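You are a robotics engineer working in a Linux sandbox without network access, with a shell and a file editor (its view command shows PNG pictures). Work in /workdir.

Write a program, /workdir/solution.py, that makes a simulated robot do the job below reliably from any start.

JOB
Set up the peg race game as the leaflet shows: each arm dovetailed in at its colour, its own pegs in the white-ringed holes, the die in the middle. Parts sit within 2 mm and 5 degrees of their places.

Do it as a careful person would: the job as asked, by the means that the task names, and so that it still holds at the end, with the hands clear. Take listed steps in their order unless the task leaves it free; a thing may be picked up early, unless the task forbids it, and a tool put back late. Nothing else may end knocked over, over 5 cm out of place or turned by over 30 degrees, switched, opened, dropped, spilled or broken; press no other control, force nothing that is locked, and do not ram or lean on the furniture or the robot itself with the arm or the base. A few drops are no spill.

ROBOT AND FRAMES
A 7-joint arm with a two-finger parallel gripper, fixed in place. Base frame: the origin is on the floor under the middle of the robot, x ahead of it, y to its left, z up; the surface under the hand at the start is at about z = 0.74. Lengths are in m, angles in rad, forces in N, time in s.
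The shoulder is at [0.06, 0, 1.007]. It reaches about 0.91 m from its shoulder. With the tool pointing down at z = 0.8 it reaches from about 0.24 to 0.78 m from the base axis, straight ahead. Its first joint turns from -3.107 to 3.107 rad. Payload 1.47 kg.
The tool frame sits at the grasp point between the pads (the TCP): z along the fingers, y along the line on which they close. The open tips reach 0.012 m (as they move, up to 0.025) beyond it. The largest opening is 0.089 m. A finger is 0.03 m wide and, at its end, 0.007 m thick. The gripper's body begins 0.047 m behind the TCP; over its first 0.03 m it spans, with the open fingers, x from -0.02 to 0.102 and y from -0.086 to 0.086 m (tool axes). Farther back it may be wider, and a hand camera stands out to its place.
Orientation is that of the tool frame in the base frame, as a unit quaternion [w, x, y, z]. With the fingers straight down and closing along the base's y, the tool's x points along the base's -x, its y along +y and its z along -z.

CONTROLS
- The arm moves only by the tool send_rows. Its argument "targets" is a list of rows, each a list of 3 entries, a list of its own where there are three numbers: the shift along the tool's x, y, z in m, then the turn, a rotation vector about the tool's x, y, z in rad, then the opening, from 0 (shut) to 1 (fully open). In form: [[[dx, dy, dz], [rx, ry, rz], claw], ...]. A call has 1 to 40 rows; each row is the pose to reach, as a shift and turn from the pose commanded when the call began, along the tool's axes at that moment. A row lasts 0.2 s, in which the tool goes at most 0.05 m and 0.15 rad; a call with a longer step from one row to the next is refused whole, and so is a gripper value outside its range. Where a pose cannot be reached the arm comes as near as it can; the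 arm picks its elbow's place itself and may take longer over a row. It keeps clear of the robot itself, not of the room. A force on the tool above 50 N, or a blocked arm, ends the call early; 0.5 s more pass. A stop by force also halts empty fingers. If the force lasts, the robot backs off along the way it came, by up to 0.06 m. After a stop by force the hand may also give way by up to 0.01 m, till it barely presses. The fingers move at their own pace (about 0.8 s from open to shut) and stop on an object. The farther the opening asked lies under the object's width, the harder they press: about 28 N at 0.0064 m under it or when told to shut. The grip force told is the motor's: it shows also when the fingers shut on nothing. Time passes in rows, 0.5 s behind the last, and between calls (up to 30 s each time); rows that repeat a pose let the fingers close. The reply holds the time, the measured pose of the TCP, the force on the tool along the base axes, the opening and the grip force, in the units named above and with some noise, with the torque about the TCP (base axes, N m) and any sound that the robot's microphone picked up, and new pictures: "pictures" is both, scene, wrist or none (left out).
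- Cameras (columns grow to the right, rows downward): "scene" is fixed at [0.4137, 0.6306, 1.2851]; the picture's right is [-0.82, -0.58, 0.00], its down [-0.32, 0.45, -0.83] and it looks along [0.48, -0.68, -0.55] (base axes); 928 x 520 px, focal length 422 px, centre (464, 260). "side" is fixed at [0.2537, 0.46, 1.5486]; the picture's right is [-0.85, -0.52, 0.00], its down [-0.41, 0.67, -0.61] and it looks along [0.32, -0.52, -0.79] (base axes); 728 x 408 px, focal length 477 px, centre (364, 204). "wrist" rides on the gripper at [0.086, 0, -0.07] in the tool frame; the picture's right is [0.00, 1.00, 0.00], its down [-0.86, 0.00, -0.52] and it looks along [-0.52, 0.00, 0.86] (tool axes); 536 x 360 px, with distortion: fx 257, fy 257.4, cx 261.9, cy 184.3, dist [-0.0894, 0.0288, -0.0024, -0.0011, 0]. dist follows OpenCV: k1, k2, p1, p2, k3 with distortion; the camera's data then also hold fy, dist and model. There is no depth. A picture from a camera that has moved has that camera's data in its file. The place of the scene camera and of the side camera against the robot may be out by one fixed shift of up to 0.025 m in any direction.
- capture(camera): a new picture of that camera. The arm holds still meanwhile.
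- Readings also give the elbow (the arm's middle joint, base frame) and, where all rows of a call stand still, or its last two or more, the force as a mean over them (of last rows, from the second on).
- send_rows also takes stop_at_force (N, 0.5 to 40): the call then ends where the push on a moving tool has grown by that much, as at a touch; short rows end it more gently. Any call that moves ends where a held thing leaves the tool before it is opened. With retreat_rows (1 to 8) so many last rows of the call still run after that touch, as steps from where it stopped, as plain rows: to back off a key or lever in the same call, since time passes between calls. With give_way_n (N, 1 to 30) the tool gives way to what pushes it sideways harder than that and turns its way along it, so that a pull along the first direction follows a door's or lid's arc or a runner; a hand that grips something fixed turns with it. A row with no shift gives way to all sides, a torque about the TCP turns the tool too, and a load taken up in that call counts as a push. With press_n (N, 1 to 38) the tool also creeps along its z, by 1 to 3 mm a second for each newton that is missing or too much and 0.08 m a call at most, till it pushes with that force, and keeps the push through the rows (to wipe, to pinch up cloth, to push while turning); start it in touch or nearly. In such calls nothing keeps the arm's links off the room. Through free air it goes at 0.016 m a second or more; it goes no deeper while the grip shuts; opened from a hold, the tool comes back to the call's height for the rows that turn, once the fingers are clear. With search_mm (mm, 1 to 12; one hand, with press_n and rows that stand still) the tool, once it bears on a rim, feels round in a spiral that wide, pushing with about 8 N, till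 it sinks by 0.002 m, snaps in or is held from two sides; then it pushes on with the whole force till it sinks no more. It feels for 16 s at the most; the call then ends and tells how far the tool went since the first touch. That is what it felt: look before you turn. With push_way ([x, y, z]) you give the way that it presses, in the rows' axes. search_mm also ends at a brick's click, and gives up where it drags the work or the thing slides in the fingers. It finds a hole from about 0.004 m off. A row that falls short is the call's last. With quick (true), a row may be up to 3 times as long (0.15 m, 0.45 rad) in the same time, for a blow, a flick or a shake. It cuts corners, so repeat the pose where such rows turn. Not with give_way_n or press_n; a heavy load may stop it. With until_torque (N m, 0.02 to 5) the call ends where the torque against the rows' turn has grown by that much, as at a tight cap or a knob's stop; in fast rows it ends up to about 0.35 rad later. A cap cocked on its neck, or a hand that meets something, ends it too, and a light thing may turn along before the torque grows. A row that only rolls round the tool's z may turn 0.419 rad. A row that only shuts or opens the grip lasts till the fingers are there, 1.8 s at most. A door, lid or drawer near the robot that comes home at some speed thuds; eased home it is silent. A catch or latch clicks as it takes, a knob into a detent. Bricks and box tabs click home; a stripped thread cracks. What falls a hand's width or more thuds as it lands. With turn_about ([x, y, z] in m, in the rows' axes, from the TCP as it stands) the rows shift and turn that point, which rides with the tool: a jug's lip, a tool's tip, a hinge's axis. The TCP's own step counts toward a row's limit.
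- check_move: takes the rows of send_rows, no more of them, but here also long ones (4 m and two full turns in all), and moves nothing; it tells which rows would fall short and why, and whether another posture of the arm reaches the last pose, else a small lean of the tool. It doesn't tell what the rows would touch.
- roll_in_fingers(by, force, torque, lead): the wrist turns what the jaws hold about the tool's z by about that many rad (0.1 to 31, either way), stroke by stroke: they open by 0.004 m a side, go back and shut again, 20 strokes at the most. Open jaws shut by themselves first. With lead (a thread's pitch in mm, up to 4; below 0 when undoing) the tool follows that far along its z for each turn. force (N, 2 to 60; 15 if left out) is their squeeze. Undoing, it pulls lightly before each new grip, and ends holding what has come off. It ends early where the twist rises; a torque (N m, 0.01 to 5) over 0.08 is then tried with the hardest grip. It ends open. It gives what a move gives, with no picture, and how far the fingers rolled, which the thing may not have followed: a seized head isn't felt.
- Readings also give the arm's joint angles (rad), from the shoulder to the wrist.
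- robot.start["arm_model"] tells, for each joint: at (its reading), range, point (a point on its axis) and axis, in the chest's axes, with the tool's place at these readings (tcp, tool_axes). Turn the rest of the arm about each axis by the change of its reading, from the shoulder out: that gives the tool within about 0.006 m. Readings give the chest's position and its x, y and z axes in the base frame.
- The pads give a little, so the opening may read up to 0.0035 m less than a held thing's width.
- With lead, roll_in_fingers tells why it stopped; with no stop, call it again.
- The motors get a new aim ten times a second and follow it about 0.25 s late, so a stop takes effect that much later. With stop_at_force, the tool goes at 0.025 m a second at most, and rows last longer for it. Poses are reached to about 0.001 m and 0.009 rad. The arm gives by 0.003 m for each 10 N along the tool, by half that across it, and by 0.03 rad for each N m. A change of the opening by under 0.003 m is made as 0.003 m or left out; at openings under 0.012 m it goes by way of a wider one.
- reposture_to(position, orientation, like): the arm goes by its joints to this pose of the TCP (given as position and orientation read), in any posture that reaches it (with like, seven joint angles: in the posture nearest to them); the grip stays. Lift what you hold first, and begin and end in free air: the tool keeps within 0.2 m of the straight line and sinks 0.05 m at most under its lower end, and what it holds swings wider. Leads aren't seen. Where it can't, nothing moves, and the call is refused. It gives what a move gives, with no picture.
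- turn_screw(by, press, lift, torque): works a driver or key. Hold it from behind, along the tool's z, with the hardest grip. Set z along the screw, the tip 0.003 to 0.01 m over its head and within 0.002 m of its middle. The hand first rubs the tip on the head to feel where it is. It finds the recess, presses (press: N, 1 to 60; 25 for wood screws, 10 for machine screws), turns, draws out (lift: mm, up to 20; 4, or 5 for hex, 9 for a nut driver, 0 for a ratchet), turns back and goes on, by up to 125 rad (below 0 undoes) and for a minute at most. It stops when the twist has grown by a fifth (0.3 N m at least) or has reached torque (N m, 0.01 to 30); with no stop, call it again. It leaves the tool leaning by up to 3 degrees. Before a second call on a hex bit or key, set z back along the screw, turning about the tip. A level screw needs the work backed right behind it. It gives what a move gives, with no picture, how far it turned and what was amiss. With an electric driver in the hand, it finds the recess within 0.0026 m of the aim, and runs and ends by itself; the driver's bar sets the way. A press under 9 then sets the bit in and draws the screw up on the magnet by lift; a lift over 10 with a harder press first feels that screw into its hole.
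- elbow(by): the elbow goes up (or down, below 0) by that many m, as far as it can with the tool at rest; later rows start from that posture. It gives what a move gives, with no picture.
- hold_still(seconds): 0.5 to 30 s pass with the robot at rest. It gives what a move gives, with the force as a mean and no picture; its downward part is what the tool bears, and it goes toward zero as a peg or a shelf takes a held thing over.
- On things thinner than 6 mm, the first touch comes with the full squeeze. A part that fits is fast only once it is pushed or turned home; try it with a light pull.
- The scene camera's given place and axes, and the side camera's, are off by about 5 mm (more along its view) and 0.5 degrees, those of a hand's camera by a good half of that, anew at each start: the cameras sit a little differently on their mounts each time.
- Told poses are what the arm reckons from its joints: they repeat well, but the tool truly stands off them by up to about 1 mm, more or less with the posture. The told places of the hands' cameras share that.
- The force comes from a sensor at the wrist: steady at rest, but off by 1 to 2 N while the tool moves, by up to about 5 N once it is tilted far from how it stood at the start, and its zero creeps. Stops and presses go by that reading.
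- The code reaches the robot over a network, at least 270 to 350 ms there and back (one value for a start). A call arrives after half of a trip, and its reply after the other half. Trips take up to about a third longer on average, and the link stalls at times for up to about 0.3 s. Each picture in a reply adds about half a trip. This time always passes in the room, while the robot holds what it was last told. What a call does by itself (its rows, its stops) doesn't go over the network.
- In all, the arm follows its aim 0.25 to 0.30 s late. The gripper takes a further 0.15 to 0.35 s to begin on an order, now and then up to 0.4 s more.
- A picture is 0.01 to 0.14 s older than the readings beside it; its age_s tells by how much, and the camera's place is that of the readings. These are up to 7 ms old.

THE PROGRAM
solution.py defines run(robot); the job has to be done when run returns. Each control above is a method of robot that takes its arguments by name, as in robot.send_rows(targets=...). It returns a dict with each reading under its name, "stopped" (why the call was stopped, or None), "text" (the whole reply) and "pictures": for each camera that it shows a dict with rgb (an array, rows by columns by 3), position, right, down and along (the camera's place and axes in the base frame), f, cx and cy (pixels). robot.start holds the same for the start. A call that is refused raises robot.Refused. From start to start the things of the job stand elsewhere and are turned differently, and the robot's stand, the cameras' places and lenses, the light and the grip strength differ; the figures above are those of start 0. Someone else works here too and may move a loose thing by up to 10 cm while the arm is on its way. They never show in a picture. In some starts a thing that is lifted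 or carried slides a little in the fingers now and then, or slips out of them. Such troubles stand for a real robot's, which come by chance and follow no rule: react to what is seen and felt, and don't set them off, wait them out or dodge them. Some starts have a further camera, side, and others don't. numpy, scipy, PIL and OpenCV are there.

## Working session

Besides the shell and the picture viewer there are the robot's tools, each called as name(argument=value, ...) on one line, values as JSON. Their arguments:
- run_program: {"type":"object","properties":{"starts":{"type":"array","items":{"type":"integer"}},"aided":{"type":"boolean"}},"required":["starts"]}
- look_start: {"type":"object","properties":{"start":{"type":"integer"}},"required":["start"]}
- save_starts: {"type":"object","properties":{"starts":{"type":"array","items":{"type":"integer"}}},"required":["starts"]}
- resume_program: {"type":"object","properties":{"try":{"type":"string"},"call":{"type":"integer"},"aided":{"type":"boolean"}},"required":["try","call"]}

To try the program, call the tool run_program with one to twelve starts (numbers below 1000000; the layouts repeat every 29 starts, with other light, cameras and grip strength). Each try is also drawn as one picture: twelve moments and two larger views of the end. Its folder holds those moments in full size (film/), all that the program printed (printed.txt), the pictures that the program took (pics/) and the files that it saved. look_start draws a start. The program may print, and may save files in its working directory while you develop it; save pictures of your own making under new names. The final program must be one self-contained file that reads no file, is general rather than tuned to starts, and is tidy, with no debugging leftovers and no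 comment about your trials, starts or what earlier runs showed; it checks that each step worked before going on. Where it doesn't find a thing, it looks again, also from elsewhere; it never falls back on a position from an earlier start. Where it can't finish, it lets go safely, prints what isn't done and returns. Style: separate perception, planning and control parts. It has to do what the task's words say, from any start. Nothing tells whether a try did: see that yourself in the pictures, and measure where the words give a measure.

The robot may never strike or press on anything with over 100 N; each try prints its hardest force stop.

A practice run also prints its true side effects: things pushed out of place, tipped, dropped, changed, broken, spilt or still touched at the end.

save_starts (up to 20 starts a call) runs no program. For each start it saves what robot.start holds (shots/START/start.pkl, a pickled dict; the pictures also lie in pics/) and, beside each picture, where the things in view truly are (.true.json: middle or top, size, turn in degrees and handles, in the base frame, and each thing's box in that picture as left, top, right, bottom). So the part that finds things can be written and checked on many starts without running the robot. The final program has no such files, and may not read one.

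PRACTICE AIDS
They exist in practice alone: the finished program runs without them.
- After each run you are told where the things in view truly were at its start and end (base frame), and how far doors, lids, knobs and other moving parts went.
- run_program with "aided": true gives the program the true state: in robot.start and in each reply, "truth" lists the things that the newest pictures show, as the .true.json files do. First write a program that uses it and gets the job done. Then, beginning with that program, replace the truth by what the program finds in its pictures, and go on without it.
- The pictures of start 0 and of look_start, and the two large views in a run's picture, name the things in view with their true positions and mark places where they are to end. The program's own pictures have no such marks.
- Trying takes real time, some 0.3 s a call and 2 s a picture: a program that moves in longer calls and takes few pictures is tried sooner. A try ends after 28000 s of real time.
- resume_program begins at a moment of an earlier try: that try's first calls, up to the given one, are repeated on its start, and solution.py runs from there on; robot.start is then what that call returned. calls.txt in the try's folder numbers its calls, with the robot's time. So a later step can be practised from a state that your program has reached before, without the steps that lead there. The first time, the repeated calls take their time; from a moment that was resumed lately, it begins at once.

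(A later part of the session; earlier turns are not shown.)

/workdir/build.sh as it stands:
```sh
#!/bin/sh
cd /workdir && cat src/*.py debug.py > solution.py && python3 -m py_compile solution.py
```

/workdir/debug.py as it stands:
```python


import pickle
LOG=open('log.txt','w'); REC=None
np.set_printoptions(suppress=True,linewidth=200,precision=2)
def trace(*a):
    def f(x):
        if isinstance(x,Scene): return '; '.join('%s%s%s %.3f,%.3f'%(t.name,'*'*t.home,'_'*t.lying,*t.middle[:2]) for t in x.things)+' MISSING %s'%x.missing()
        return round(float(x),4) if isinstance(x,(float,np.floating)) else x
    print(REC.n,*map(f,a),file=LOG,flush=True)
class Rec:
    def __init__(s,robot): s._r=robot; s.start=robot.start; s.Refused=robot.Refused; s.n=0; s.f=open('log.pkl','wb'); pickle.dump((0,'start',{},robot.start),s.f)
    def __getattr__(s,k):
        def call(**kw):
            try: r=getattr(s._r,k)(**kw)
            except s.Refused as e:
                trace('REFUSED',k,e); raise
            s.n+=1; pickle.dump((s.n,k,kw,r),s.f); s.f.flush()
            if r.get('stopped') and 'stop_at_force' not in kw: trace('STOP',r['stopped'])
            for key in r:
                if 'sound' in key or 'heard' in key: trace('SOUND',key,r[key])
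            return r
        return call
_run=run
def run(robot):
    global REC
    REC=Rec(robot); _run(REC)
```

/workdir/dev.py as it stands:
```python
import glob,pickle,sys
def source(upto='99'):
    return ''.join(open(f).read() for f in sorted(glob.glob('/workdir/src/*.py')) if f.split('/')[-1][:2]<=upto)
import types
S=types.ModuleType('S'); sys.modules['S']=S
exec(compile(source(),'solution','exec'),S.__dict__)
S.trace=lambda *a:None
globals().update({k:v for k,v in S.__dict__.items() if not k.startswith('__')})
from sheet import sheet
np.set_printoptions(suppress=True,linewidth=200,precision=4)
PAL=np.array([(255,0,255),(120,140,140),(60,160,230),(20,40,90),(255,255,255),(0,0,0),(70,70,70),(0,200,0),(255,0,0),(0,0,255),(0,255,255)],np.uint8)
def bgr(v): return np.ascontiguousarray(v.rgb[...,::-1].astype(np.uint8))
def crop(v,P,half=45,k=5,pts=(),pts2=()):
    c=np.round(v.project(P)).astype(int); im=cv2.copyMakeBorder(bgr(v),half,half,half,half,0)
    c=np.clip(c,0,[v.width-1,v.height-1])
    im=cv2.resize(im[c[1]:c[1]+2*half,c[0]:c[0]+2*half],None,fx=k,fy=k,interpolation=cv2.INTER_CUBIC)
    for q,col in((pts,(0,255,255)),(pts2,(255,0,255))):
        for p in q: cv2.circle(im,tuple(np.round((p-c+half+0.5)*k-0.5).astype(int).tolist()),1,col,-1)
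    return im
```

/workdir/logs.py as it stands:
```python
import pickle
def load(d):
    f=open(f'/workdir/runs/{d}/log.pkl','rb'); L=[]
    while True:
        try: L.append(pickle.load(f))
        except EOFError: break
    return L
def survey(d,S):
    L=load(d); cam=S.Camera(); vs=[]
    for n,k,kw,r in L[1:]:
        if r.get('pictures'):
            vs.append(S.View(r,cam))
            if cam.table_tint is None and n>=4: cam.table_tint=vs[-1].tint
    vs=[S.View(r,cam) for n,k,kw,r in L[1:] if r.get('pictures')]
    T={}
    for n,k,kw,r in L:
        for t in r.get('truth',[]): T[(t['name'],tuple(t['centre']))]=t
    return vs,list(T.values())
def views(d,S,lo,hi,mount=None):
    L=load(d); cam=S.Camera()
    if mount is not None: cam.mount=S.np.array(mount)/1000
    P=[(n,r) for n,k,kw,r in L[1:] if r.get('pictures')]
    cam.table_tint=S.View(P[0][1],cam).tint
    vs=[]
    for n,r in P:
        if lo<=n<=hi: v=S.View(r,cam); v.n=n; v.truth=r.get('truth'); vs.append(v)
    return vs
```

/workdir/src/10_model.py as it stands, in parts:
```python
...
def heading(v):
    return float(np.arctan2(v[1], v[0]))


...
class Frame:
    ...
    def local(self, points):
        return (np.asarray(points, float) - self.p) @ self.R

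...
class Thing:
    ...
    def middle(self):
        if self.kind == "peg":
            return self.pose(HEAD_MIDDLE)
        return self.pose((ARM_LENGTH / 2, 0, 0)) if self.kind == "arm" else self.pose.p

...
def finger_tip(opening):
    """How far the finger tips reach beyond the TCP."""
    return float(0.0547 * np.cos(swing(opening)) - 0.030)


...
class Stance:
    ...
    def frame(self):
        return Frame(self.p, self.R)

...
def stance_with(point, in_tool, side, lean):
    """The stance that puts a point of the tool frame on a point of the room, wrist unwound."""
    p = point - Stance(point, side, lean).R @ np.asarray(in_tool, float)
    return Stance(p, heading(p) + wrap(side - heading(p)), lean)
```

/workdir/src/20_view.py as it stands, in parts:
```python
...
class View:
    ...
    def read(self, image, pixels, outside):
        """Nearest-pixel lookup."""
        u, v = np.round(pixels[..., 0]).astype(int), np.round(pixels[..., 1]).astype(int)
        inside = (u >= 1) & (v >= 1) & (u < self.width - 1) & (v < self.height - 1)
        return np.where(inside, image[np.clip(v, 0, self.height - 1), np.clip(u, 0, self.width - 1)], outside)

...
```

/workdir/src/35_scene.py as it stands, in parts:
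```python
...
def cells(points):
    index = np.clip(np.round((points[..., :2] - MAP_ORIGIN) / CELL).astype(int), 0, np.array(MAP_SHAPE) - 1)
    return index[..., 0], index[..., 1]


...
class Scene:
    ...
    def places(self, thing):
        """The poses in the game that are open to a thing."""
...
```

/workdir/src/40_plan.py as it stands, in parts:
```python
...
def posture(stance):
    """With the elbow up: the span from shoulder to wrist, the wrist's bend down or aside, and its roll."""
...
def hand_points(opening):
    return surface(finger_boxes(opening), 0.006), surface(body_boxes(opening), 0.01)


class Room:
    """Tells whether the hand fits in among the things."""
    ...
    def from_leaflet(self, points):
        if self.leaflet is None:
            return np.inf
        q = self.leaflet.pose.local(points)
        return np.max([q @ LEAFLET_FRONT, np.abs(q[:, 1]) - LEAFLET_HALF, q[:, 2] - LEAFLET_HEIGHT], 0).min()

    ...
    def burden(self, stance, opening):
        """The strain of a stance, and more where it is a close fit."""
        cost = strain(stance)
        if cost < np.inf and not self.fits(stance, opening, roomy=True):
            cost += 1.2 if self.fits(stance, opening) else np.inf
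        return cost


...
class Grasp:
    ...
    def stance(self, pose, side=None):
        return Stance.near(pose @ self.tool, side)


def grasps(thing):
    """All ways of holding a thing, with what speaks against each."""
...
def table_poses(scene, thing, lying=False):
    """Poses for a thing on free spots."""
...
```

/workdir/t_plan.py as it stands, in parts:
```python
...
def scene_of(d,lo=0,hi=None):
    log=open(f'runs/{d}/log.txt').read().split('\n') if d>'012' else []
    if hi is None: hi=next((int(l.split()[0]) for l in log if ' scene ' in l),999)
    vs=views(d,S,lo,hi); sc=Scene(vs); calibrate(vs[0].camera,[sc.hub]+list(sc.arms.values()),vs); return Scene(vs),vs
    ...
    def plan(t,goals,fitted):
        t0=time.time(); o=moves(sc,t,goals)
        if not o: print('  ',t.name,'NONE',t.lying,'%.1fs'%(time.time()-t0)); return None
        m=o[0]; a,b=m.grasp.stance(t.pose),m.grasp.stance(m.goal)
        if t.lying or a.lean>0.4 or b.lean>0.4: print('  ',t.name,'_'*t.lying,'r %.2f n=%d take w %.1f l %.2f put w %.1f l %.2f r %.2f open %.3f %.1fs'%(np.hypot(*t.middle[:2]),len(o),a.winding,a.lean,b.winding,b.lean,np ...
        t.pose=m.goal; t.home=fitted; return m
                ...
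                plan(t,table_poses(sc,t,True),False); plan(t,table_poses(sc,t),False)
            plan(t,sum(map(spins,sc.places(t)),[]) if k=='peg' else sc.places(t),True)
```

```bash
cd /workdir && cat src/50_control.py src/60_task.py | tail -n +331
```

```text
        room = Room(self.scene, without=[thing])
        for rank, move in enumerate((options[skip:] + options[:skip])[:18]):
            if self.hand.tangled or rank == 6:
                trace("tangled", rank, self.hand.joints)
                self.rise()
            take, put = move.grasp.stance(thing.pose), move.grasp.stance(move.goal)
            opening, carried = move.grasp.opening, [move.grasp.tool.local(HULLS[thing.kind])]
            stops = [self.hand.stance, facing(thing.middle, take.side, min(take.lean, 0.6)), take, put]
            legs = [route(room, a, b, opening, carried if a is take else ()) for a, b in zip(stops, stops[1:])]
            if all(legs) and self.hand.reaches(sum(legs, [])):
                trace("move", thing.name, "take", round(take.winding, 1), round(take.lean, 2), "put", round(put.winding, 1), round(put.lean, 2), move.grasp.opening, options.index(move), len(options))
                return move
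        trace("no move", thing.name, len(options))
        return None

    def pick(self, thing, grasp):
        """Takes a thing up. Tells whether it did; if it lies otherwise than planned, it is left there."""
        hand = self.hand
        hand.set_opening(grasp.opening)
        if not self.locate(thing, self.look_at(thing.middle, grasp.stance(thing.pose))):
            return False
        stance = grasp.stance(thing.pose, hand.stance.side)
        way = self.travel(stance)
        view = self.look(*way[:-1], stance.raised(min(0.035, way[-2].p[2] - stance.p[2])))
        self.fresh = False
        if not still_there(thing, view, self.scene):
            trace("GONE", thing.name)
            return False
        self.go(stance, touch=5)
        width = hand.grip(0.0)
        trace("grip", thing.name, width, (hand.measured.p - stance.p) * 1000)
        if abs(width - WIDTH[thing.kind]) > 0.004:
            raise Setback(f"the fingers did not get a good hold of the {thing.name}")
        self.held = Held.of(thing, hand.measured)
        self.go(stance.raised(0.02), speed=0.05)
        return True

    def stance_for(self, goal, side=None):
        """The stance that brings the held thing to a pose."""
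        rough = Stance.near(goal @ self.held.pose.inverse, side)
        lead = LEAD[self.held.kind]
        return rough.shifted(goal(lead) - rough.frame(self.held.pose(lead)))

    def sight(self, point, goal, aside=0.0):
        """Looks at a point past the held thing, and at how the fingers have that thing."""
        stance = self.stance_for(goal)
        view = self.look_at(point + aside * stance.R[:, 1], stance)
        self.held.refit(view)
        return view

    def take_aim(self, receiver, goal):
        """Finds anew the part that the held thing goes into; from beside it, if the held thing hides it."""
        for aside in (0.0, 0.08, -0.08):
            view = self.sight(receiver.middle, goal, aside)
            if refind(receiver, view, self.scene):
                break
        self.locate(receiver, view)

    def release(self, pose):
        thing, self.held = self.held.origin, None
        thing.pose = pose
        self.hand.grip(WIDTH[thing.kind] + RELEASE)
        self.go(self.hand.stance.raised(0.03), speed=0.08)
        return thing

    def set_down(self, goal, check=True):
        """Puts the held thing on the bare table."""
        if check:
            self.check_round(goal.p, self.sight(goal.p, goal))
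        stance = self.stance_for(goal)
        self.go(*self.travel(stance)[:-1], stance.raised(0.016))
        self.feel(stance.raised(-0.004), 0.008, 2.5)
        trace("down", self.held.name, (self.hand.measured.p - stance.p) * 1000, self.hand.reply["contact_force"], self.hand.reply["stopped"] is not None)
        thing = self.release(goal)
        if check:
            self.locate(thing, self.look_at(thing.middle, stance))

    def put_aside(self, check=True):
        """Puts the held thing on a free spot, from where it can be taken afresh."""
        thing = self.held.origin
        spots = placings(self.scene, self.room, thing.kind, self.held.pose.inverse,
                         table_poses(self.scene, thing, thing.lying))
        if not spots:
            raise Setback(f"there is no free spot for the {thing.name}")
        self.set_down(spots[0][1], check)

    def lower_into(self, goal):
        """One try at lowering the held thing into its place. Tells how far short of the bottom it ended."""
        hand, kind = self.hand, self.held.kind
        lead, depth = self.held.pose(LEAD[kind]), DEPTH[kind]
        seat = self.stance_for(goal, hand.stance.side)
        entry = seat.raised(depth + 0.002)
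        self.go(*self.travel(entry)[:-1], entry.raised(0.012))
        if not self.feel(entry, 0.012, 2.5):
            hand.settle(entry, lead)
            trace("entry", (hand.measured(lead) - goal(LEAD[kind])) * 1000)
            self.feel(hand.stance.at_height(seat.p[2] + depth - 0.005), 0.01, 3.5)
            trace("lead-in", (hand.measured(lead) - goal(LEAD[kind])) * 1000, hand.reply["stopped"] is not None)
            if hand.measured.p[2] < seat.p[2] + depth - 0.0018:
                self.feel(hand.stance.at_height(seat.p[2] - 0.003), 0.02, 9 if kind == "arm" else 5)
        trace("seat", (hand.measured(lead) - goal(LEAD[kind])) * 1000, hand.reply["contact_force"], hand.reply["stopped"] is not None)
        return (hand.measured(lead) - goal(LEAD[kind]))[2]

    def insert(self, goal):
        """Puts the held thing into the game. If it meets a rim it has slid, and is put down to be taken afresh."""
        kind = self.held.kind
        receiver = self.scene.receiver(self.held)
        place = receiver.pose.inverse @ goal
        for nudge in NUDGES if kind == "arm" or self.tries[self.held.name, "fit"] > 2 else NUDGES[:2]:
            if not any(nudge):
                self.take_aim(receiver, receiver.pose @ place)
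            goal = receiver.pose @ place
            short = self.lower_into(goal @ Frame(nudge))
            if short < DEPTH[kind] - 0.004:
                thing = self.release(goal)
                self.examine([thing], [self.look_at(thing.middle, self.hand.stance)])
                if abs(short) < 0.0013 and thing.home:
                    self.felt.add(self.scene.place_of(thing))
                else:
                    self.press(thing, goal)
                return
            self.go(self.hand.stance.raised(0.015), speed=0.04)
            if short > DEPTH[kind] + (0.004 if kind == "arm" else 0.002):
                break
        self.put_aside()

    def press(self, thing, goal):
        """Pushes a part home with a finger's end, and feels how far down it is."""
        hand = self.hand
        thing.pose = goal
        stance = pressing(self.scene, thing)
        if stance:
            hand.set_opening(0.0)
            self.go(*self.travel(stance.raised(DEPTH[thing.kind] + 0.003)))
            self.feel(stance.raised(-0.004), 0.015, 8)
            short = hand.measured.p[2] - stance.p[2]
            trace("press", thing.name, short * 1000, hand.reply["contact_force"], hand.reply["stopped"] is not None)
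            self.go(stance.raised(0.03), speed=0.08)
            thing.home = short < 0.002
            if not thing.home:
                thing.pose = goal.moved(np.r_[short * UP, 0, 0, 0])
        if thing.home:
            self.felt.add(self.scene.place_of(thing))

    def examine(self, things, views):
        """Checks that parts sit in their places, with a closer look at those that the pictures leave in doubt."""
        for thing in things:
            found = seated(thing, views, self.scene)
            if not (found and found.home):
                trace("doubt", thing.name)
                found = seated(thing, self.look_around(thing.middle, 0.16, (-0.7, 0.7)), self.scene)
            trace("examine", thing.name, found and found.home, found and (found.pose.p - thing.pose.p) * 1000, found and found.score)
            if found is None or (thing.home and not found.home):
                raise Setback(f"the {thing.name} is not in its place")
            thing.pose, thing.home = found.pose, found.home

    def let_go(self):
        """Lays down whatever is still in the fingers, on a free spot if it can, and opens them."""
        hand = self.hand
        with suppress(Setback):
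            if self.held:
                self.put_aside(check=False)
        if self.held:
            hand.move(hand.stance.raised(TABLE - lowest(hand.stance, hand.opening, self.carried)), touch=3)
        if hand.claw == 0:
            hand.grip(hand.opening + 0.012)
        self.held = None

    # ----- The leaflet's steps -----------------------------------------------

    def carry(self, thing, goals, purpose):
        """Takes a thing to one of the goals. Tells whether there was a way to try."""
        if self.tries[thing.name, purpose] >= 8 or self.tries["moves"] >= 60:
            return False
        move = self.choose(thing, goals, self.tries[thing.name, purpose])
        if move is None:
            return False
        self.tries.update([(thing.name, purpose), "moves"])
        if self.pick(thing, move.grasp):
            (self.insert if purpose == "fit" else self.set_down)(move.goal)
        if thing.home:
            self.tries[thing.name, purpose] = 0
        return True

    def make_room(self):
        """Step 1: the hub has to lie where all four arms can go round it."""
        hub = self.scene.hub
        begun = any(thing.home for thing in self.scene.things)
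        if begun or site_ratings(self.scene, hub.pose.p[None], np.array([hub.pose.yaw]))[0] > 0:
            return False
        site = best_site(self.scene)
        return bool(site) and self.carry(hub, [site @ Frame(R=turn_z(k * np.pi / 2)) for k in range(4)], "shift")

    def fit_one(self, kind):
        """Steps 2 to 4: one more arm, peg or the die.

        A lying peg is stood up first. What is in the way, or can't be dealt with from where it is,
        goes to a free spot.
        """
        scene = self.scene
        loose = [thing for thing in scene.loose(kind) if scene.places(thing)]
        loose.sort(key=lambda thing: (thing.lying, np.hypot(*thing.middle[:2])))
        for thing in loose:
            if thing.lying:
                if self.carry(thing, table_poses(scene, thing), "stand"):
                    return True
            elif not scene.in_the_way(thing):
                goals = sum(map(spins, scene.places(thing)), []) if kind == "peg" else scene.places(thing)
                if self.carry(thing, goals, "fit"):
                    return True
        return (any(self.carry(other, table_poses(scene, other, other.lying), "shift")
                    for thing in loose for other in scene.in_the_way(thing) or [thing])
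                or any(self.inspect(thing) for thing in loose if kind == "peg" and not self.tries[thing, "inspect"]))

    def advance(self, in_order):
        """Does the next thing that the leaflet asks for. Tells whether there was one that could be done."""
        if self.make_room():
            return True
        for kind in STEPS:
            if self.fit_one(kind):
                return True
            if in_order and self.scene.undone([kind]):
                break
        return False

    def confirm(self):
        """Looks the game over from close by. Tells whether what was taken for done still is."""
        done = [thing for thing in self.scene.things if thing.home]
        for thing in done:
            if self.scene.place_of(thing) not in self.felt:
                self.press(thing, min(self.scene.places(thing), key=lambda place: sum(place.gap(thing.pose))))
        if not all(thing.home for thing in done):
            return False
        self.hand.set_opening(0.012)
        self.examine(done, self.look_around(self.scene.hub.middle, 0.24))
        return True

    def work(self):
        stale, setbacks, rounds = True, 0, 0
        while setbacks < 7:
            try:
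                if stale:
                    self.survey()
                    stale = False
                if self.scene.hub is None:
                    raise Setback("the hub is not to be seen")
                if not self.advance(in_order=rounds < 2) and self.confirm():
                    if not self.scene.undone() or rounds == 2:
                        return
                    stale, rounds = True, rounds + 1
            except Setback as setback:
                print(f"Looking again: {setback}.")
                trace("SETBACK", setback)
                self.let_go()
                stale, setbacks = True, setbacks + 1


def run(robot):
    job = Job(robot)
    try:
        job.work()
    except robot.Refused as refusal:
        print(f"The robot refused a move: {refusal}")
    job.let_go()
    job.rise()
    undone = job.scene.undone() if job.scene else ["the table could not be surveyed"]
    print("Not done: " + "; ".join(undone) if undone else "The game is set up.")
```

```bash
cd /workdir && cat > t_far3.py <<'E'
from t_plan import *
for d in sys.argv[1:]:
    sc,vs=scene_of(d)
    peg=min([p for p in sc.pegs if sc.leaflet.pose.local(p.middle)[0]>0],key=lambda p:abs(sc.leaflet.pose.local(p.middle)[1])); print(d,peg.middle, sc.leaflet.pose.local(peg.middle))
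    room=Room(sc,[peg])
    for lean in (1.05,1.12,1.2):
      for xp in (0.007,0.009):
        for w in np.arange(-0.9,-0.65,0.025):
            s=stance_with(peg.pose((0,0,0.028)),(xp,0,finger_tip(0.0146)-0.005),heading(peg.middle)+w,lean)
            f,b=(s.frame(p) for p in hand_points(0.022))
            print(lean,xp,'%.3f'%w,'post %.3f %.2f %.2f'%posture(s),'fing h %.4f body h %.4f  leaf f %.4f b %.4f'%((f[:,2]-room.snug[cells(f)]).min(),(b[:,2]-room.roomy[cells(b)]).min(),room.from_leaflet(f),room.from_leaflet(b)))
E
python3 t_far3.py 016_start73
```

```text
016_start73 [0.8599 0.2528 0.766 ] [0.1209 0.2464 0.026 ]
1.05 0.007 -0.900 post 0.663 0.68 -1.72 fing h 0.0064 body h -0.0003  leaf f 0.0170 b 0.0145
1.05 0.007 -0.875 post 0.658 0.66 -1.71 fing h 0.0064 body h -0.0003  leaf f 0.0169 b 0.0126
1.05 0.007 -0.850 post 0.654 0.65 -1.70 fing h 0.0064 body h -0.0062  leaf f 0.0168 b 0.0107
1.05 0.007 -0.825 post 0.649 0.63 -1.69 fing h 0.0064 body h -0.0062  leaf f 0.0164 b 0.0088
1.05 0.007 -0.800 post 0.645 0.55 -1.80 fing h 0.0064 body h -0.0062  leaf f 0.0150 b 0.0070
1.05 0.007 -0.775 post 0.641 0.50 -1.85 fing h 0.0064 body h -0.0062  leaf f 0.0136 b 0.0051
1.05 0.007 -0.750 post 0.638 0.47 -1.87 fing h 0.0064 body h -0.0062  leaf f 0.0122 b 0.0033
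1.05 0.007 -0.725 post 0.635 0.43 -1.89 fing h 0.0064 body h -0.0062  leaf f 0.0108 b 0.0015
1.05 0.007 -0.700 post 0.632 0.40 -1.90 fing h 0.0064 body h -0.0062  leaf f 0.0094 b -0.0003
1.05 0.007 -0.675 post 0.630 0.37 -1.92 fing h 0.0064 body h -0.0062  leaf f 0.0081 b -0.0021
1.05 0.009 -0.900 post 0.663 0.68 -1.72 fing h 0.0031 body h -0.0020  leaf f 0.0176 b 0.0151
1.05 0.009 -0.875 post 0.658 0.66 -1.71 fing h 0.0047 body h -0.0020  leaf f 0.0175 b 0.0132
1.05 0.009 -0.850 post 0.654 0.65 -1.70 fing h 0.0047 body h -0.0020  leaf f 0.0174 b 0.0113
1.05 0.009 -0.825 post 0.649 0.63 -1.69 fing h 0.0047 body h -0.0079  leaf f 0.0169 b 0.0093
1.05 0.009 -0.800 post 0.645 0.55 -1.80 fing h 0.0047 body h -0.0079  leaf f 0.0155 b 0.0075
1.05 0.009 -0.775 post 0.641 0.50 -1.85 fing h 0.0047 body h -0.0079  leaf f 0.0140 b 0.0056
1.05 0.009 -0.750 post 0.638 0.47 -1.87 fing h 0.0047 body h -0.0079  leaf f 0.0126 b 0.0037
1.05 0.009 -0.725 post 0.635 0.43 -1.89 fing h 0.0047 body h -0.0079  leaf f 0.0112 b 0.0019
1.05 0.009 -0.700 post 0.632 0.40 -1.91 fing h 0.0047 body h -0.0079  leaf f 0.0098 b 0.0001
1.05 0.009 -0.675 post 0.629 0.36 -1.93 fing h 0.0047 body h -0.0079  leaf f 0.0085 b -0.0017
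1.12 0.007 -0.900 post 0.663 0.62 -1.78 fing h -0.0002 body h -0.0053  leaf f 0.0172 b 0.0160
1.12 0.007 -0.875 post 0.658 0.61 -1.78 fing h 0.0060 body h -0.0053  leaf f 0.0171 b 0.0140
1.12 0.007 -0.850 post 0.653 0.59 -1.77 fing h 0.0060 body h -0.0132  leaf f 0.0170 b 0.0120
1.12 0.007 -0.825 post 0.649 0.57 -1.76 fing h 0.0060 body h -0.0132  leaf f 0.0169 b 0.0101
1.12 0.007 -0.800 post 0.645 0.49 -1.89 fing h 0.0060 body h -0.0132  leaf f 0.0160 b 0.0082
1.12 0.007 -0.775 post 0.640 0.44 -1.94 fing h 0.0060 body h -0.0132  leaf f 0.0146 b 0.0063
1.12 0.007 -0.750 post 0.637 0.41 -1.96 fing h 0.0060 body h -0.0132  leaf f 0.0132 b 0.0044
1.12 0.007 -0.725 post 0.635 0.37 -1.98 fing h 0.0060 body h -0.0132  leaf f 0.0117 b 0.0025
1.12 0.007 -0.700 post 0.632 0.34 -2.00 fing h 0.0060 body h -0.0132  leaf f 0.0103 b 0.0007
1.12 0.007 -0.675 post 0.629 0.31 -2.03 fing h 0.0060 body h -0.0132  leaf f 0.0089 b -0.0011
1.12 0.009 -0.900 post 0.663 0.62 -1.79 fing h -0.0020 body h -0.0071  leaf f 0.0177 b 0.0165
1.12 0.009 -0.875 post 0.658 0.61 -1.78 fing h 0.0042 body h -0.0071  leaf f 0.0176 b 0.0145
1.12 0.009 -0.850 post 0.653 0.59 -1.77 fing h 0.0042 body h -0.0150  leaf f 0.0175 b 0.0125
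1.12 0.009 -0.825 post 0.649 0.57 -1.77 fing h 0.0042 body h -0.0150  leaf f 0.0174 b 0.0106
1.12 0.009 -0.800 post 0.644 0.49 -1.89 fing h 0.0042 body h -0.0150  leaf f 0.0165 b 0.0086
1.12 0.009 -0.775 post 0.640 0.44 -1.94 fing h 0.0042 body h -0.0150  leaf f 0.0150 b 0.0067
1.12 0.009 -0.750 post 0.637 0.40 -1.97 fing h 0.0042 body h -0.0150  leaf f 0.0136 b 0.0048
1.12 0.009 -0.725 post 0.634 0.37 -1.99 fing h 0.0042 body h -0.0150  leaf f 0.0121 b 0.0029
1.12 0.009 -0.700 post 0.632 0.34 -2.01 fing h 0.0042 body h -0.0150  leaf f 0.0107 b 0.0011
1.12 0.009 -0.675 post 0.629 0.30 -2.03 fing h 0.0042 body h -0.0150  leaf f 0.0093 b -0.0008
1.2 0.007 -0.900 post 0.663 0.56 -1.86 fing h -0.0061 body h -0.0120  leaf f 0.0174 b 0.0174
1.2 0.007 -0.875 post 0.659 0.54 -1.85 fing h 0.0057 body h -0.0120  leaf f 0.0173 b 0.0154
1.2 0.007 -0.850 post 0.654 0.52 -1.85 fing h 0.0057 body h -0.0213  leaf f 0.0172 b 0.0134
1.2 0.007 -0.825 post 0.649 0.51 -1.85 fing h 0.0057 body h -0.0213  leaf f 0.0171 b 0.0114
1.2 0.007 -0.800 post 0.645 0.43 -1.97 fing h 0.0057 body h -0.0213  leaf f 0.0171 b 0.0094
1.2 0.007 -0.775 post 0.641 0.38 -2.03 fing h 0.0057 body h -0.0213  leaf f 0.0157 b 0.0075
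1.2 0.007 -0.750 post 0.637 0.34 -2.06 fing h 0.0057 body h -0.0213  leaf f 0.0142 b 0.0055
1.2 0.007 -0.725 post 0.635 0.31 -2.08 fing h 0.0057 body h -0.0213  leaf f 0.0127 b 0.0036
1.2 0.007 -0.700 post 0.632 0.27 -2.10 fing h 0.0057 body h -0.0213  leaf f 0.0112 b 0.0017
1.2 0.007 -0.675 post 0.629 0.24 -2.12 fing h 0.0057 body h -0.0213  leaf f 0.0098 b -0.0002
1.2 0.009 -0.900 post 0.664 0.56 -1.86 fing h -0.0079 body h -0.0139  leaf f 0.0178 b 0.0178
1.2 0.009 -0.875 post 0.659 0.54 -1.85 fing h 0.0038 body h -0.0139  leaf f 0.0177 b 0.0158
1.2 0.009 -0.850 post 0.654 0.52 -1.85 fing h 0.0038 body h -0.0232  leaf f 0.0176 b 0.0138
1.2 0.009 -0.825 post 0.649 0.50 -1.85 fing h 0.0038 body h -0.0232  leaf f 0.0175 b 0.0118
1.2 0.009 -0.800 post 0.645 0.43 -1.97 fing h 0.0038 body h -0.0232  leaf f 0.0174 b 0.0098
1.2 0.009 -0.775 post 0.641 0.38 -2.03 fing h 0.0038 body h -0.0232  leaf f 0.0160 b 0.0078
1.2 0.009 -0.750 post 0.637 0.34 -2.06 fing h 0.0038 body h -0.0232  leaf f 0.0145 b 0.0059
1.2 0.009 -0.725 post 0.635 0.31 -2.08 fing h 0.0038 body h -0.0232  leaf f 0.0130 b 0.0039
1.2 0.009 -0.700 post 0.632 0.27 -2.10 fing h 0.0038 body h -0.0232  leaf f 0.0115 b 0.0020
1.2 0.009 -0.675 post 0.629 0.24 -2.13 fing h 0.0038 body h -0.0232  leaf f 0.0101 b 0.0001
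```

```bash
cd /workdir && cat src/35_scene.py && cat > t_far4.py <<'E'
from t_plan import *
d='016_start73'
sc,vs=scene_of(d)
for t in sc.things: print(t.name,t.lying,t.middle, sc.leaflet.pose.local(t.middle))
peg=min([p for p in sc.pegs if sc.leaflet.pose.local(p.middle)[0]>0],key=lambda p:abs(sc.leaflet.pose.local(p.middle)[1]))
room=Room(sc,[peg])
s=stance_with(peg.pose((0,0,0.028)),(0.007,0,finger_tip(0.0146)-0.005),heading(peg.middle)-0.8,1.2)
f,b=(s.frame(p) for p in hand_points(0.022))
h=b[:,2]-room.roomy[cells(b)]
print(b[h<0.005][::5], room.roomy[cells(b)][h<0.005][::5])
E
python3 t_far4.py
```

```text
# =============================================================================
# Perception: the whole table
# =============================================================================

CELL = 0.0025
MAP_ORIGIN, MAP_SHAPE = np.array([-0.35, -1.05]), (560, 840)
CLUTTER_HEIGHT = 0.05               # taken for whatever is neither bare table nor a known thing


def cells(points):
    index = np.clip(np.round((points[..., :2] - MAP_ORIGIN) / CELL).astype(int), 0, np.array(MAP_SHAPE) - 1)
    return index[..., 0], index[..., 1]


@lru_cache
def map_points():
    xs, ys = (MAP_ORIGIN[k] + CELL * np.arange(MAP_SHAPE[k]) for k in (0, 1))
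    return grid(xs, ys, (TABLE,)).reshape(*MAP_SHAPE, 3)


def footprint(hull, margin=0.0):
    mask = np.zeros(MAP_SHAPE, np.uint8)
    corners = np.round((hull[:, 1::-1] - MAP_ORIGIN[::-1]) / CELL * 16).astype(np.int32)
    cv2.fillConvexPoly(mask, cv2.convexHull(corners), 1, shift=4)
    return (cv2.dilate(mask, disc(round(margin / CELL))) if margin else mask).astype(bool)


def distance_from(mask):
    return cv2.distanceTransform((~mask).astype(np.uint8), cv2.DIST_L2, 5) * CELL


def opened(mask, radius):
    return cv2.morphologyEx(mask.astype(np.uint8), cv2.MORPH_OPEN, disc(radius)).astype(bool)


def seen_table(views, things):
    """Where some picture shows bare table, the table in shade, or something that is none of the known things."""
    bare, shaded, covered = np.zeros((3, *MAP_SHAPE), bool)
    for view in views:
        (x0, x1), (y0, y1) = cells(view.pose.p + np.array([[-0.5] * 3, [0.5] * 3]))
        window = np.s_[x0:x1, y0:y1]
        labels = view.labels_at(map_points()[window])
        known = view.read(view.cover([thing.hull for thing in things], 5), view.project(map_points()[window]), True)
        bare[window] |= np.isin(labels, (BARE, WOOD))
        shaded[window] |= labels == OTHER
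        covered[window] |= (labels != HIDDEN) & ~known
    return opened(bare, 1), shaded, covered


def peg_in_hole(arm, index, views):
    """The peg of an arm's colour that stands in one of its ringed holes, at the height at which it shows."""
    hole = arm.pose(circle(0.0015, 6, HOLES[index]))
    near = [view for view in views if np.linalg.norm(view.pose.p - hole[0]) < 0.5 and view.sees(hole) == 1]
    found = np.concatenate([view.labels_at(hole) for view in near] or [[HIDDEN]])
    ring = np.concatenate([view.labels_at(arm.pose(circle(0.0066, 16, HOLES[index]))) for view in near] or [[HIDDEN]])
    if np.mean(found == LABEL[arm.colour]) + np.mean(ring == LABEL[arm.colour]) < 0.75:
        return None
    return Thing("peg", arm.pose @ ringed_place(index), arm.colour, 1.0, True)


class Scene:
    """The things on the table, and the table's bare and cluttered parts, from one round of pictures."""

    def __init__(self, views, leaflet=None):
        for view in views:
            view.screen_by(None)
        self.leaflet = find_leaflet(views) or leaflet
        for view in views:
            view.screen_by(self.leaflet)
        self.hub = find_hub(views)
        self.arms = {colour: arm for colour in COLOURS if (arm := find_arm(colour, views, self.hub))}
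        self.blocks = [block for block in find_blocks(views) if block.score > 0.75
                       and not (self.leaflet and self.leaflet.pose.local(block.middle)[0] > 0.12)]
        self.pegs = [peg for arm in self.arms.values() for index in RINGED
                     if (peg := peg_in_hole(arm, index, views))]
        spotter = Spotter(views, self.flats, list(self.pegs))
        for colour in COLOURS:
            self.pegs += spotter.pegs(colour)[:2 - sum(peg.colour == colour for peg in self.pegs)]
        self.die = die_in_pocket(self.hub, views) or spotter.die()
        for arm in self.arms.values():
            arm.home = self.is_home(arm)
        self._map(views)

    def _map(self, views):
        bare, shaded, covered = seen_table(views, self.things)
        within_reach = np.hypot(*map_points()[..., :2].transpose(2, 0, 1)) < 1.05
        _, _, largest = max(blobs(bare & within_reach, 1), key=lambda blob: blob[0], default=(0, 0, within_reach))
        self.table = footprint(map_points()[largest][::7])
        self.inside = distance_from(~self.table)
        doubtful = ~bare & (self.inside > 0.01)
        for thing in self.obstacles:
            doubtful &= ~footprint(thing.hull, 0.015)
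        self.doubtful = opened(doubtful, 2)
        clutter = opened(doubtful & covered & ~shaded, 2)
        self.fixed_heights = np.where(clutter, TABLE + CLUTTER_HEIGHT, TABLE).astype(np.float32)
        if self.leaflet:
            self.fixed_heights[self.leaflet.pose.local(map_points())[..., 0] > WALL_BEHIND] = 2.0

    @property
    def flats(self):
        return [self.hub] * bool(self.hub) + list(self.arms.values()) + self.blocks

    @property
    def things(self):
        return self.flats + self.pegs + [self.die] * bool(self.die)

    @property
    def obstacles(self):
        return self.things + [self.leaflet] * bool(self.leaflet)

    @property
    def bearing(self):
        """Heading of the middle of the job."""
        return heading(sum((thing.middle for thing in self.things), np.zeros(3)))

    def heights(self, without=()):
        """Map of how high things stand."""
        heights = self.fixed_heights.copy()
        for thing in self.obstacles:
            if thing not in without:
                hull = thing.hull
                for part in ((hull[:8], hull[8:]) if thing.kind == "arm" else (hull,)):
                    mask = footprint(part)
                    heights[mask] = np.maximum(heights[mask], part[:, 2].max())
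        return heights

    def clearance(self, without=()):
        """Map of how far the nearest thing is."""
        return distance_from(self.doubtful | (self.heights(without) > TABLE + 0.001))

    def receiver(self, thing):
        """The part that a thing goes into."""
        return self.arms.get(thing.colour) if thing.kind == "peg" else self.hub

    def places(self, thing):
        """The poses in the game that are open to a thing."""
        receiver = self.receiver(thing)
        if receiver is None:
            return []
        if thing.kind == "arm":
            return [receiver.pose @ socket(thing.colour)]
        if thing.kind == "die":
            return [receiver.pose @ Frame.flat(0, 0, 2 * DIE_HALF - POCKET_DEPTH, k * np.pi / 2) for k in range(4)]
        holes = [receiver.pose @ ringed_place(index) for index in RINGED]
        return [hole for hole in holes
                if all(peg is thing or np.linalg.norm((peg.pose.p - hole.p)[:2]) > 0.006 for peg in self.pegs)]

    def place_of(self, thing):
        """A name for the place in the game that a part is in."""
        return thing.name, thing.kind == "peg" and bool(self.receiver(thing).pose.local(thing.pose.p)[1] > 0)

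    def is_home(self, arm):
        """An arm that is level with the hub and this near its place can only be in the dovetail."""
        return any(off < 0.005 and turned < 0.1 for off, turned in map(arm.pose.gap, self.places(arm)))

    def in_the_way(self, thing):
        """The loose parts that lie on a thing's places, or close beside them."""
        taken = [footprint(place(HULLS[thing.kind]), 0.012) for place in self.places(thing)]
        return [other for other in self.loose(*STEPS)
                if other is not thing and any((footprint(other.hull) & mask).any() for mask in taken)]

    def update(self, thing, pose):
        """Takes a new pose for a thing; what is joined to it goes along."""
        joined = [other for other in self.things if other.home or other is self.hub]
        change = pose @ thing.pose.inverse
        for other in (joined if thing in joined else [thing]):
            other.pose = change @ other.pose

    def missing(self, kinds=("hub", *STEPS)):
        wanted = [("hub", None), ("die", None)] + [(kind, c) for kind in ("arm", "peg", "peg") for c in COLOURS]
        absent = Counter(wanted) - Counter((thing.kind, thing.colour) for thing in self.things)
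        return [Thing(kind, None, colour).name for kind, colour in absent.elements() if kind in kinds]

    def loose(self, *kinds):
        return [thing for thing in self.things if thing.kind in kinds and not thing.home]

    def undone(self, kinds=STEPS):
        return ([f"{name} not found" for name in self.missing(["hub", *kinds])]
                + [f"{thing.name} not in its place" for thing in self.loose(*kinds)])

    def strangers(self, view, about):
        """Tells whether a picture shows a painted part near a point that the scene does not account for."""
        heights = cv2.dilate(self.heights(), disc(3))
        rows, columns = np.nonzero(np.isin(view.labels, PAINTS)[::3, ::3])
        if not len(rows):
            return False
        pixels = 3.0 * np.c_[columns, rows]
        ground = view.on_plane(pixels, TABLE)
        odd = (np.linalg.norm(ground - about, axis=1) < 0.12) & (self.inside[cells(ground)] > 0.015)
        for z in span(TABLE + 0.002, TABLE + 0.05, 0.008):
            odd &= heights[cells(view.pose.p + (ground - view.pose.p) * (view.pose.p[2] - z) / (view.pose.p[2] - TABLE))] < z
        return 9 * odd.sum() / view.scale(about) ** 2 > 1.2e-4


def die_in_pocket(hub, views):
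    """The die, if its white top shows over the hub's pocket."""
    if hub is None:
        return None
    die = Thing("die", hub.pose @ Frame((0, 0, 2 * DIE_HALF - POCKET_DEPTH)), home=True)
    top = die.pose(grid(*[span(-0.007, 0.007, 0.002)] * 2))
    shares = [view.share(top, WHITE)[0] for view in seeing(views, die.middle) if view.sees(top) > 0.7]
    die.score = np.median(shares) if shares else 0.0
    return die if die.score > 0.4 else None
hub False [0.4427 0.1206 0.758 ] [-0.2981  0.1198  0.018 ]
green arm False [ 0.3714 -0.0045  0.758 ] [-0.371  -0.0043  0.018 ]
blue arm False [0.4429 0.4364 0.758 ] [-0.2936  0.4356  0.018 ]
red arm False [0.4886 0.2452 0.758 ] [-0.2505  0.2438  0.018 ]
yellow arm False [ 0.4918 -0.2049  0.758 ] [-0.2533 -0.2063  0.018 ]
block False [ 0.6478 -0.1803  0.758 ] [-0.0971 -0.1838  0.018 ]
block False [0.6475 0.3605 0.758 ] [-0.0901  0.357   0.018 ]
green peg False [0.7647 0.2638 0.766 ] [0.0258 0.2587 0.026 ]
green peg False [ 0.6091 -0.0506  0.766 ] [-0.134  -0.0536  0.026 ]
blue peg False [0.8599 0.2528 0.766 ] [0.1209 0.2464 0.026 ]
blue peg False [ 0.6858 -0.0116  0.766 ] [-0.0568 -0.0156  0.026 ]
red peg False [0.742  0.3799 0.766 ] [0.0046 0.3751 0.026 ]
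red peg False [0.4826 0.0179 0.766 ] [-0.2595  0.0166  0.026 ]
yellow peg False [ 0.5642 -0.1192  0.766 ] [-0.1798 -0.1216  0.026 ]
yellow peg False [0.6966 0.3105 0.766 ] [-0.0417  0.3063  0.026 ]
die False [ 0.5907 -0.2743  0.759 ] [-0.1554 -0.277   0.019 ]
[[0.7681 0.2769 0.7812]
 [0.7666 0.2556 0.7776]
 [0.7739 0.2634 0.7702]
 [0.7606 0.2492 0.7827]
 [0.7339 0.3669 0.782 ]
 [0.6972 0.3019 0.782 ]
 [0.7571 0.268  0.766 ]] [0.778 0.778 0.778 0.778 0.778 0.778 0.778]
```

look_start(start=73)

```text
t: 0.0
position: [0.4758, 0.2428, 0.9913]
orientation: [0.001, 0.0, 1.0, 0.001]
contact_force: [0.0, 0.0, 0.0]
moment: [0.0, 0.0, 0.0]
opening: 0.0888
finger_force: 0.2
joint angles: [0.41, 0.024, 0.12, 1.944, -0.003, 1.173, -2.611]
elbow: [0.112, 0.0289, 1.299]
chest position: [-0.0002, 0.0001, 1.0069]
chest axes: [[1.0, 0.0, 0.0], [0.0, 1.0, 0.0], [0.0, 0.0, 1.0]]
pictures: runs/018_start73/pics/000_scene.png, runs/018_start73/pics/000_wrist.png, runs/018_start73/pics/000_side.png
```

```bash
cd /workdir && ./build.sh && time python3 t_plan.py 016_start73 016_start88; ls runs | tail -30
```

```text
016_start73 [ 0.3389 -0.3228  0.758 ] [0.7424 0.0048 0.74  ] 0.013411541137351856
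   green peg  r 0.81 n=40 take w -0.3 l 0.55 put w -1.0 l 0.55 r 0.55 open 0.028 0.3s
   blue peg NONE False 0.2s
016_start88 [0.42   0.0019 0.758 ] [ 0.7666 -0.0243  0.74  ] 0.03349590260115372
   green peg  r 0.81 n=40 take w -0.3 l 0.55 put w 1.0 l 0.55 r 0.51 open 0.028 0.3s
   blue peg NONE False 0.4s
   blue peg NONE True 0.2s
   blue peg _ r 0.57 n=40 take w 0.3 l -0.00 put w -1.3 l -0.00 r 0.50 open 0.028 0.2s
   blue peg _ r 0.50 n=16 take w -1.4 l 1.12 put w -0.1 l -0.50 r 0.52 open 0.028 0.5s
014_start0
014_start34
014_start37
014_start41
015_start59
015_start60
015_start61
015_start62
015_start63
015_start64
015_start65
015_start67
015_start68
015_start69
015_start71
015_start72
016_start73
016_start74
016_start75
016_start76
016_start77
016_start78
016_start79
016_start80
016_start81
016_start82
016_start83
016_start88
017_start0
018_start73
real	0m30.753s
user	0m31.795s
sys	0m0.848s
```

```bash
cd /workdir && cat > t_far4.py <<'E'
from t_plan import *
for d in ('016_start73','016_start88'):
  sc,vs=scene_of(d)
  peg=min([p for p in sc.pegs if sc.leaflet.pose.local(p.middle)[0]>0],key=lambda p:abs(sc.leaflet.pose.local(p.middle)[1]))
  peg=max([p for p in sc.pegs],key=lambda p:np.hypot(*p.middle[:2]))
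  print(d,peg.middle,peg.lying,sc.leaflet.pose.local(peg.middle),[ (b.middle) for b in sc.blocks])
  room=Room(sc,sc.pegs)
  for g in grasps(peg):
        s=g.stance(peg.pose); c=room.burden(s,g.opening)
        if c<np.inf:
            print('w %.2f l %.2f op %.3f cost %.2f reach %.3f'%(s.winding,s.lean,g.opening,c+g.cost,posture(s)[0]))
  s=stance_with(peg.pose((0,0,0.028)),(0.007,0,finger_tip(0.0146)-0.005),heading(peg.middle)-0.8,1.2)
  f,b=(s.frame(p) for p in hand_points(0.022))
  h=b[:,2]-room.roomy[cells(b)]
  print(b[h<0.005][::5], room.roomy[cells(b)][h<0.005][::5], b[:,2].min())
E
python3 t_far4.py
```

```text
016_start73 [0.8599 0.2528 0.766 ] False [0.1209 0.2464 0.026 ] [array([ 0.6478, -0.1803,  0.758 ]), array([0.6475, 0.3605, 0.758 ])]
w -0.82 l 1.05 op 0.022 cost 8.31 reach 0.645
w -0.82 l 1.20 op 0.028 cost 7.47 reach 0.645
w -0.82 l 1.20 op 0.022 cost 8.47 reach 0.645
w -0.79 l 1.20 op 0.022 cost 8.41 reach 0.641
[] [] 0.7566844001927442
016_start88 [0.8579 0.2299 0.766 ] False [0.0998 0.251  0.026 ] [array([0.6468, 0.3599, 0.758 ]), array([ 0.6364, -0.146 ,  0.758 ])]
w -0.87 l 1.05 op 0.028 cost 7.31 reach 0.645
w -0.87 l 1.05 op 0.022 cost 7.11 reach 0.645
w -0.84 l 1.05 op 0.028 cost 7.21 reach 0.641
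w -0.84 l 1.05 op 0.022 cost 8.21 reach 0.641
w -0.82 l 1.05 op 0.028 cost 7.14 reach 0.638
w -0.82 l 1.05 op 0.022 cost 8.14 reach 0.638
w -0.79 l 1.05 op 0.028 cost 7.06 reach 0.635
w -0.79 l 1.05 op 0.022 cost 8.06 reach 0.635
w -0.77 l 1.05 op 0.028 cost 6.99 reach 0.632
w -0.77 l 1.05 op 0.022 cost 7.99 reach 0.632
w -0.74 l 1.05 op 0.028 cost 6.91 reach 0.629
w -0.74 l 1.05 op 0.022 cost 7.91 reach 0.629
w -0.72 l 1.05 op 0.028 cost 6.84 reach 0.626
w -0.72 l 1.05 op 0.022 cost 7.84 reach 0.626
w -0.69 l 1.05 op 0.028 cost 6.81 reach 0.623
w -0.66 l 1.05 op 0.028 cost 6.91 reach 0.620
w -0.87 l 1.20 op 0.028 cost 6.28 reach 0.645
w -0.87 l 1.20 op 0.022 cost 7.28 reach 0.645
w -0.84 l 1.20 op 0.028 cost 6.21 reach 0.641
w -0.84 l 1.20 op 0.022 cost 7.21 reach 0.641
w -0.82 l 1.20 op 0.028 cost 7.37 reach 0.638
w -0.82 l 1.20 op 0.022 cost 8.37 reach 0.638
w -0.79 l 1.20 op 0.028 cost 7.33 reach 0.635
w -0.79 l 1.20 op 0.022 cost 8.33 reach 0.635
w -0.77 l 1.20 op 0.028 cost 7.44 reach 0.631
w -0.77 l 1.20 op 0.022 cost 8.44 reach 0.631
w -0.74 l 1.20 op 0.028 cost 7.57 reach 0.628
w -0.74 l 1.20 op 0.022 cost 8.57 reach 0.628
w -0.72 l 1.20 op 0.028 cost 7.70 reach 0.625
w -0.72 l 1.20 op 0.022 cost 8.70 reach 0.625
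w -0.69 l 1.20 op 0.028 cost 7.83 reach 0.622
w -0.69 l 1.20 op 0.022 cost 8.83 reach 0.622
[] [] 0.7566844001927442
```

```bash
cd /workdir && python3 - <<'E'
s=open('t_plan.py').read()
s=s.replace("""            plan(t,sum(map(spins,sc.places(t)),[]) if k=='peg' else sc.places(t),True)""","""            goals=lambda: sum(map(spins,sc.places(t)),[]) if k=='peg' else sc.places(t)
            if not plan(t,goals(),True):
                plan(t,table_poses(sc,t,t.lying),False); plan(t,goals(),True)""")
open('t_plan.py','w').write(s)
E
time python3 t_plan.py 016_start73 016_start88
```

```text
016_start73 [ 0.3389 -0.3228  0.758 ] [0.7424 0.0048 0.74  ] 0.013411541137351856
   green peg  r 0.81 n=40 take w -0.3 l 0.55 put w -1.0 l 0.55 r 0.55 open 0.028 0.3s
   blue peg NONE False 0.2s
   blue peg  r 0.90 n=8 take w -0.8 l 1.20 put w -1.8 l 1.20 r 0.50 open 0.028 0.2s
016_start88 [0.42   0.0019 0.758 ] [ 0.7666 -0.0243  0.74  ] 0.03349590260115372
   green peg  r 0.81 n=40 take w -0.3 l 0.55 put w 1.0 l 0.55 r 0.51 open 0.028 0.3s
   blue peg NONE False 0.4s
   blue peg  r 0.89 n=40 take w -0.8 l 1.20 put w -1.8 l 1.20 r 0.51 open 0.028 0.4s
   blue peg NONE True 0.1s
   blue peg _ r 0.57 n=40 take w 0.3 l -0.00 put w -1.3 l -0.00 r 0.50 open 0.028 0.2s
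   blue peg _ r 0.50 n=16 take w -1.4 l 1.12 put w -0.1 l -0.50 r 0.52 open 0.028 0.5s
real	0m31.673s
user	0m32.820s
sys	0m0.708s
```

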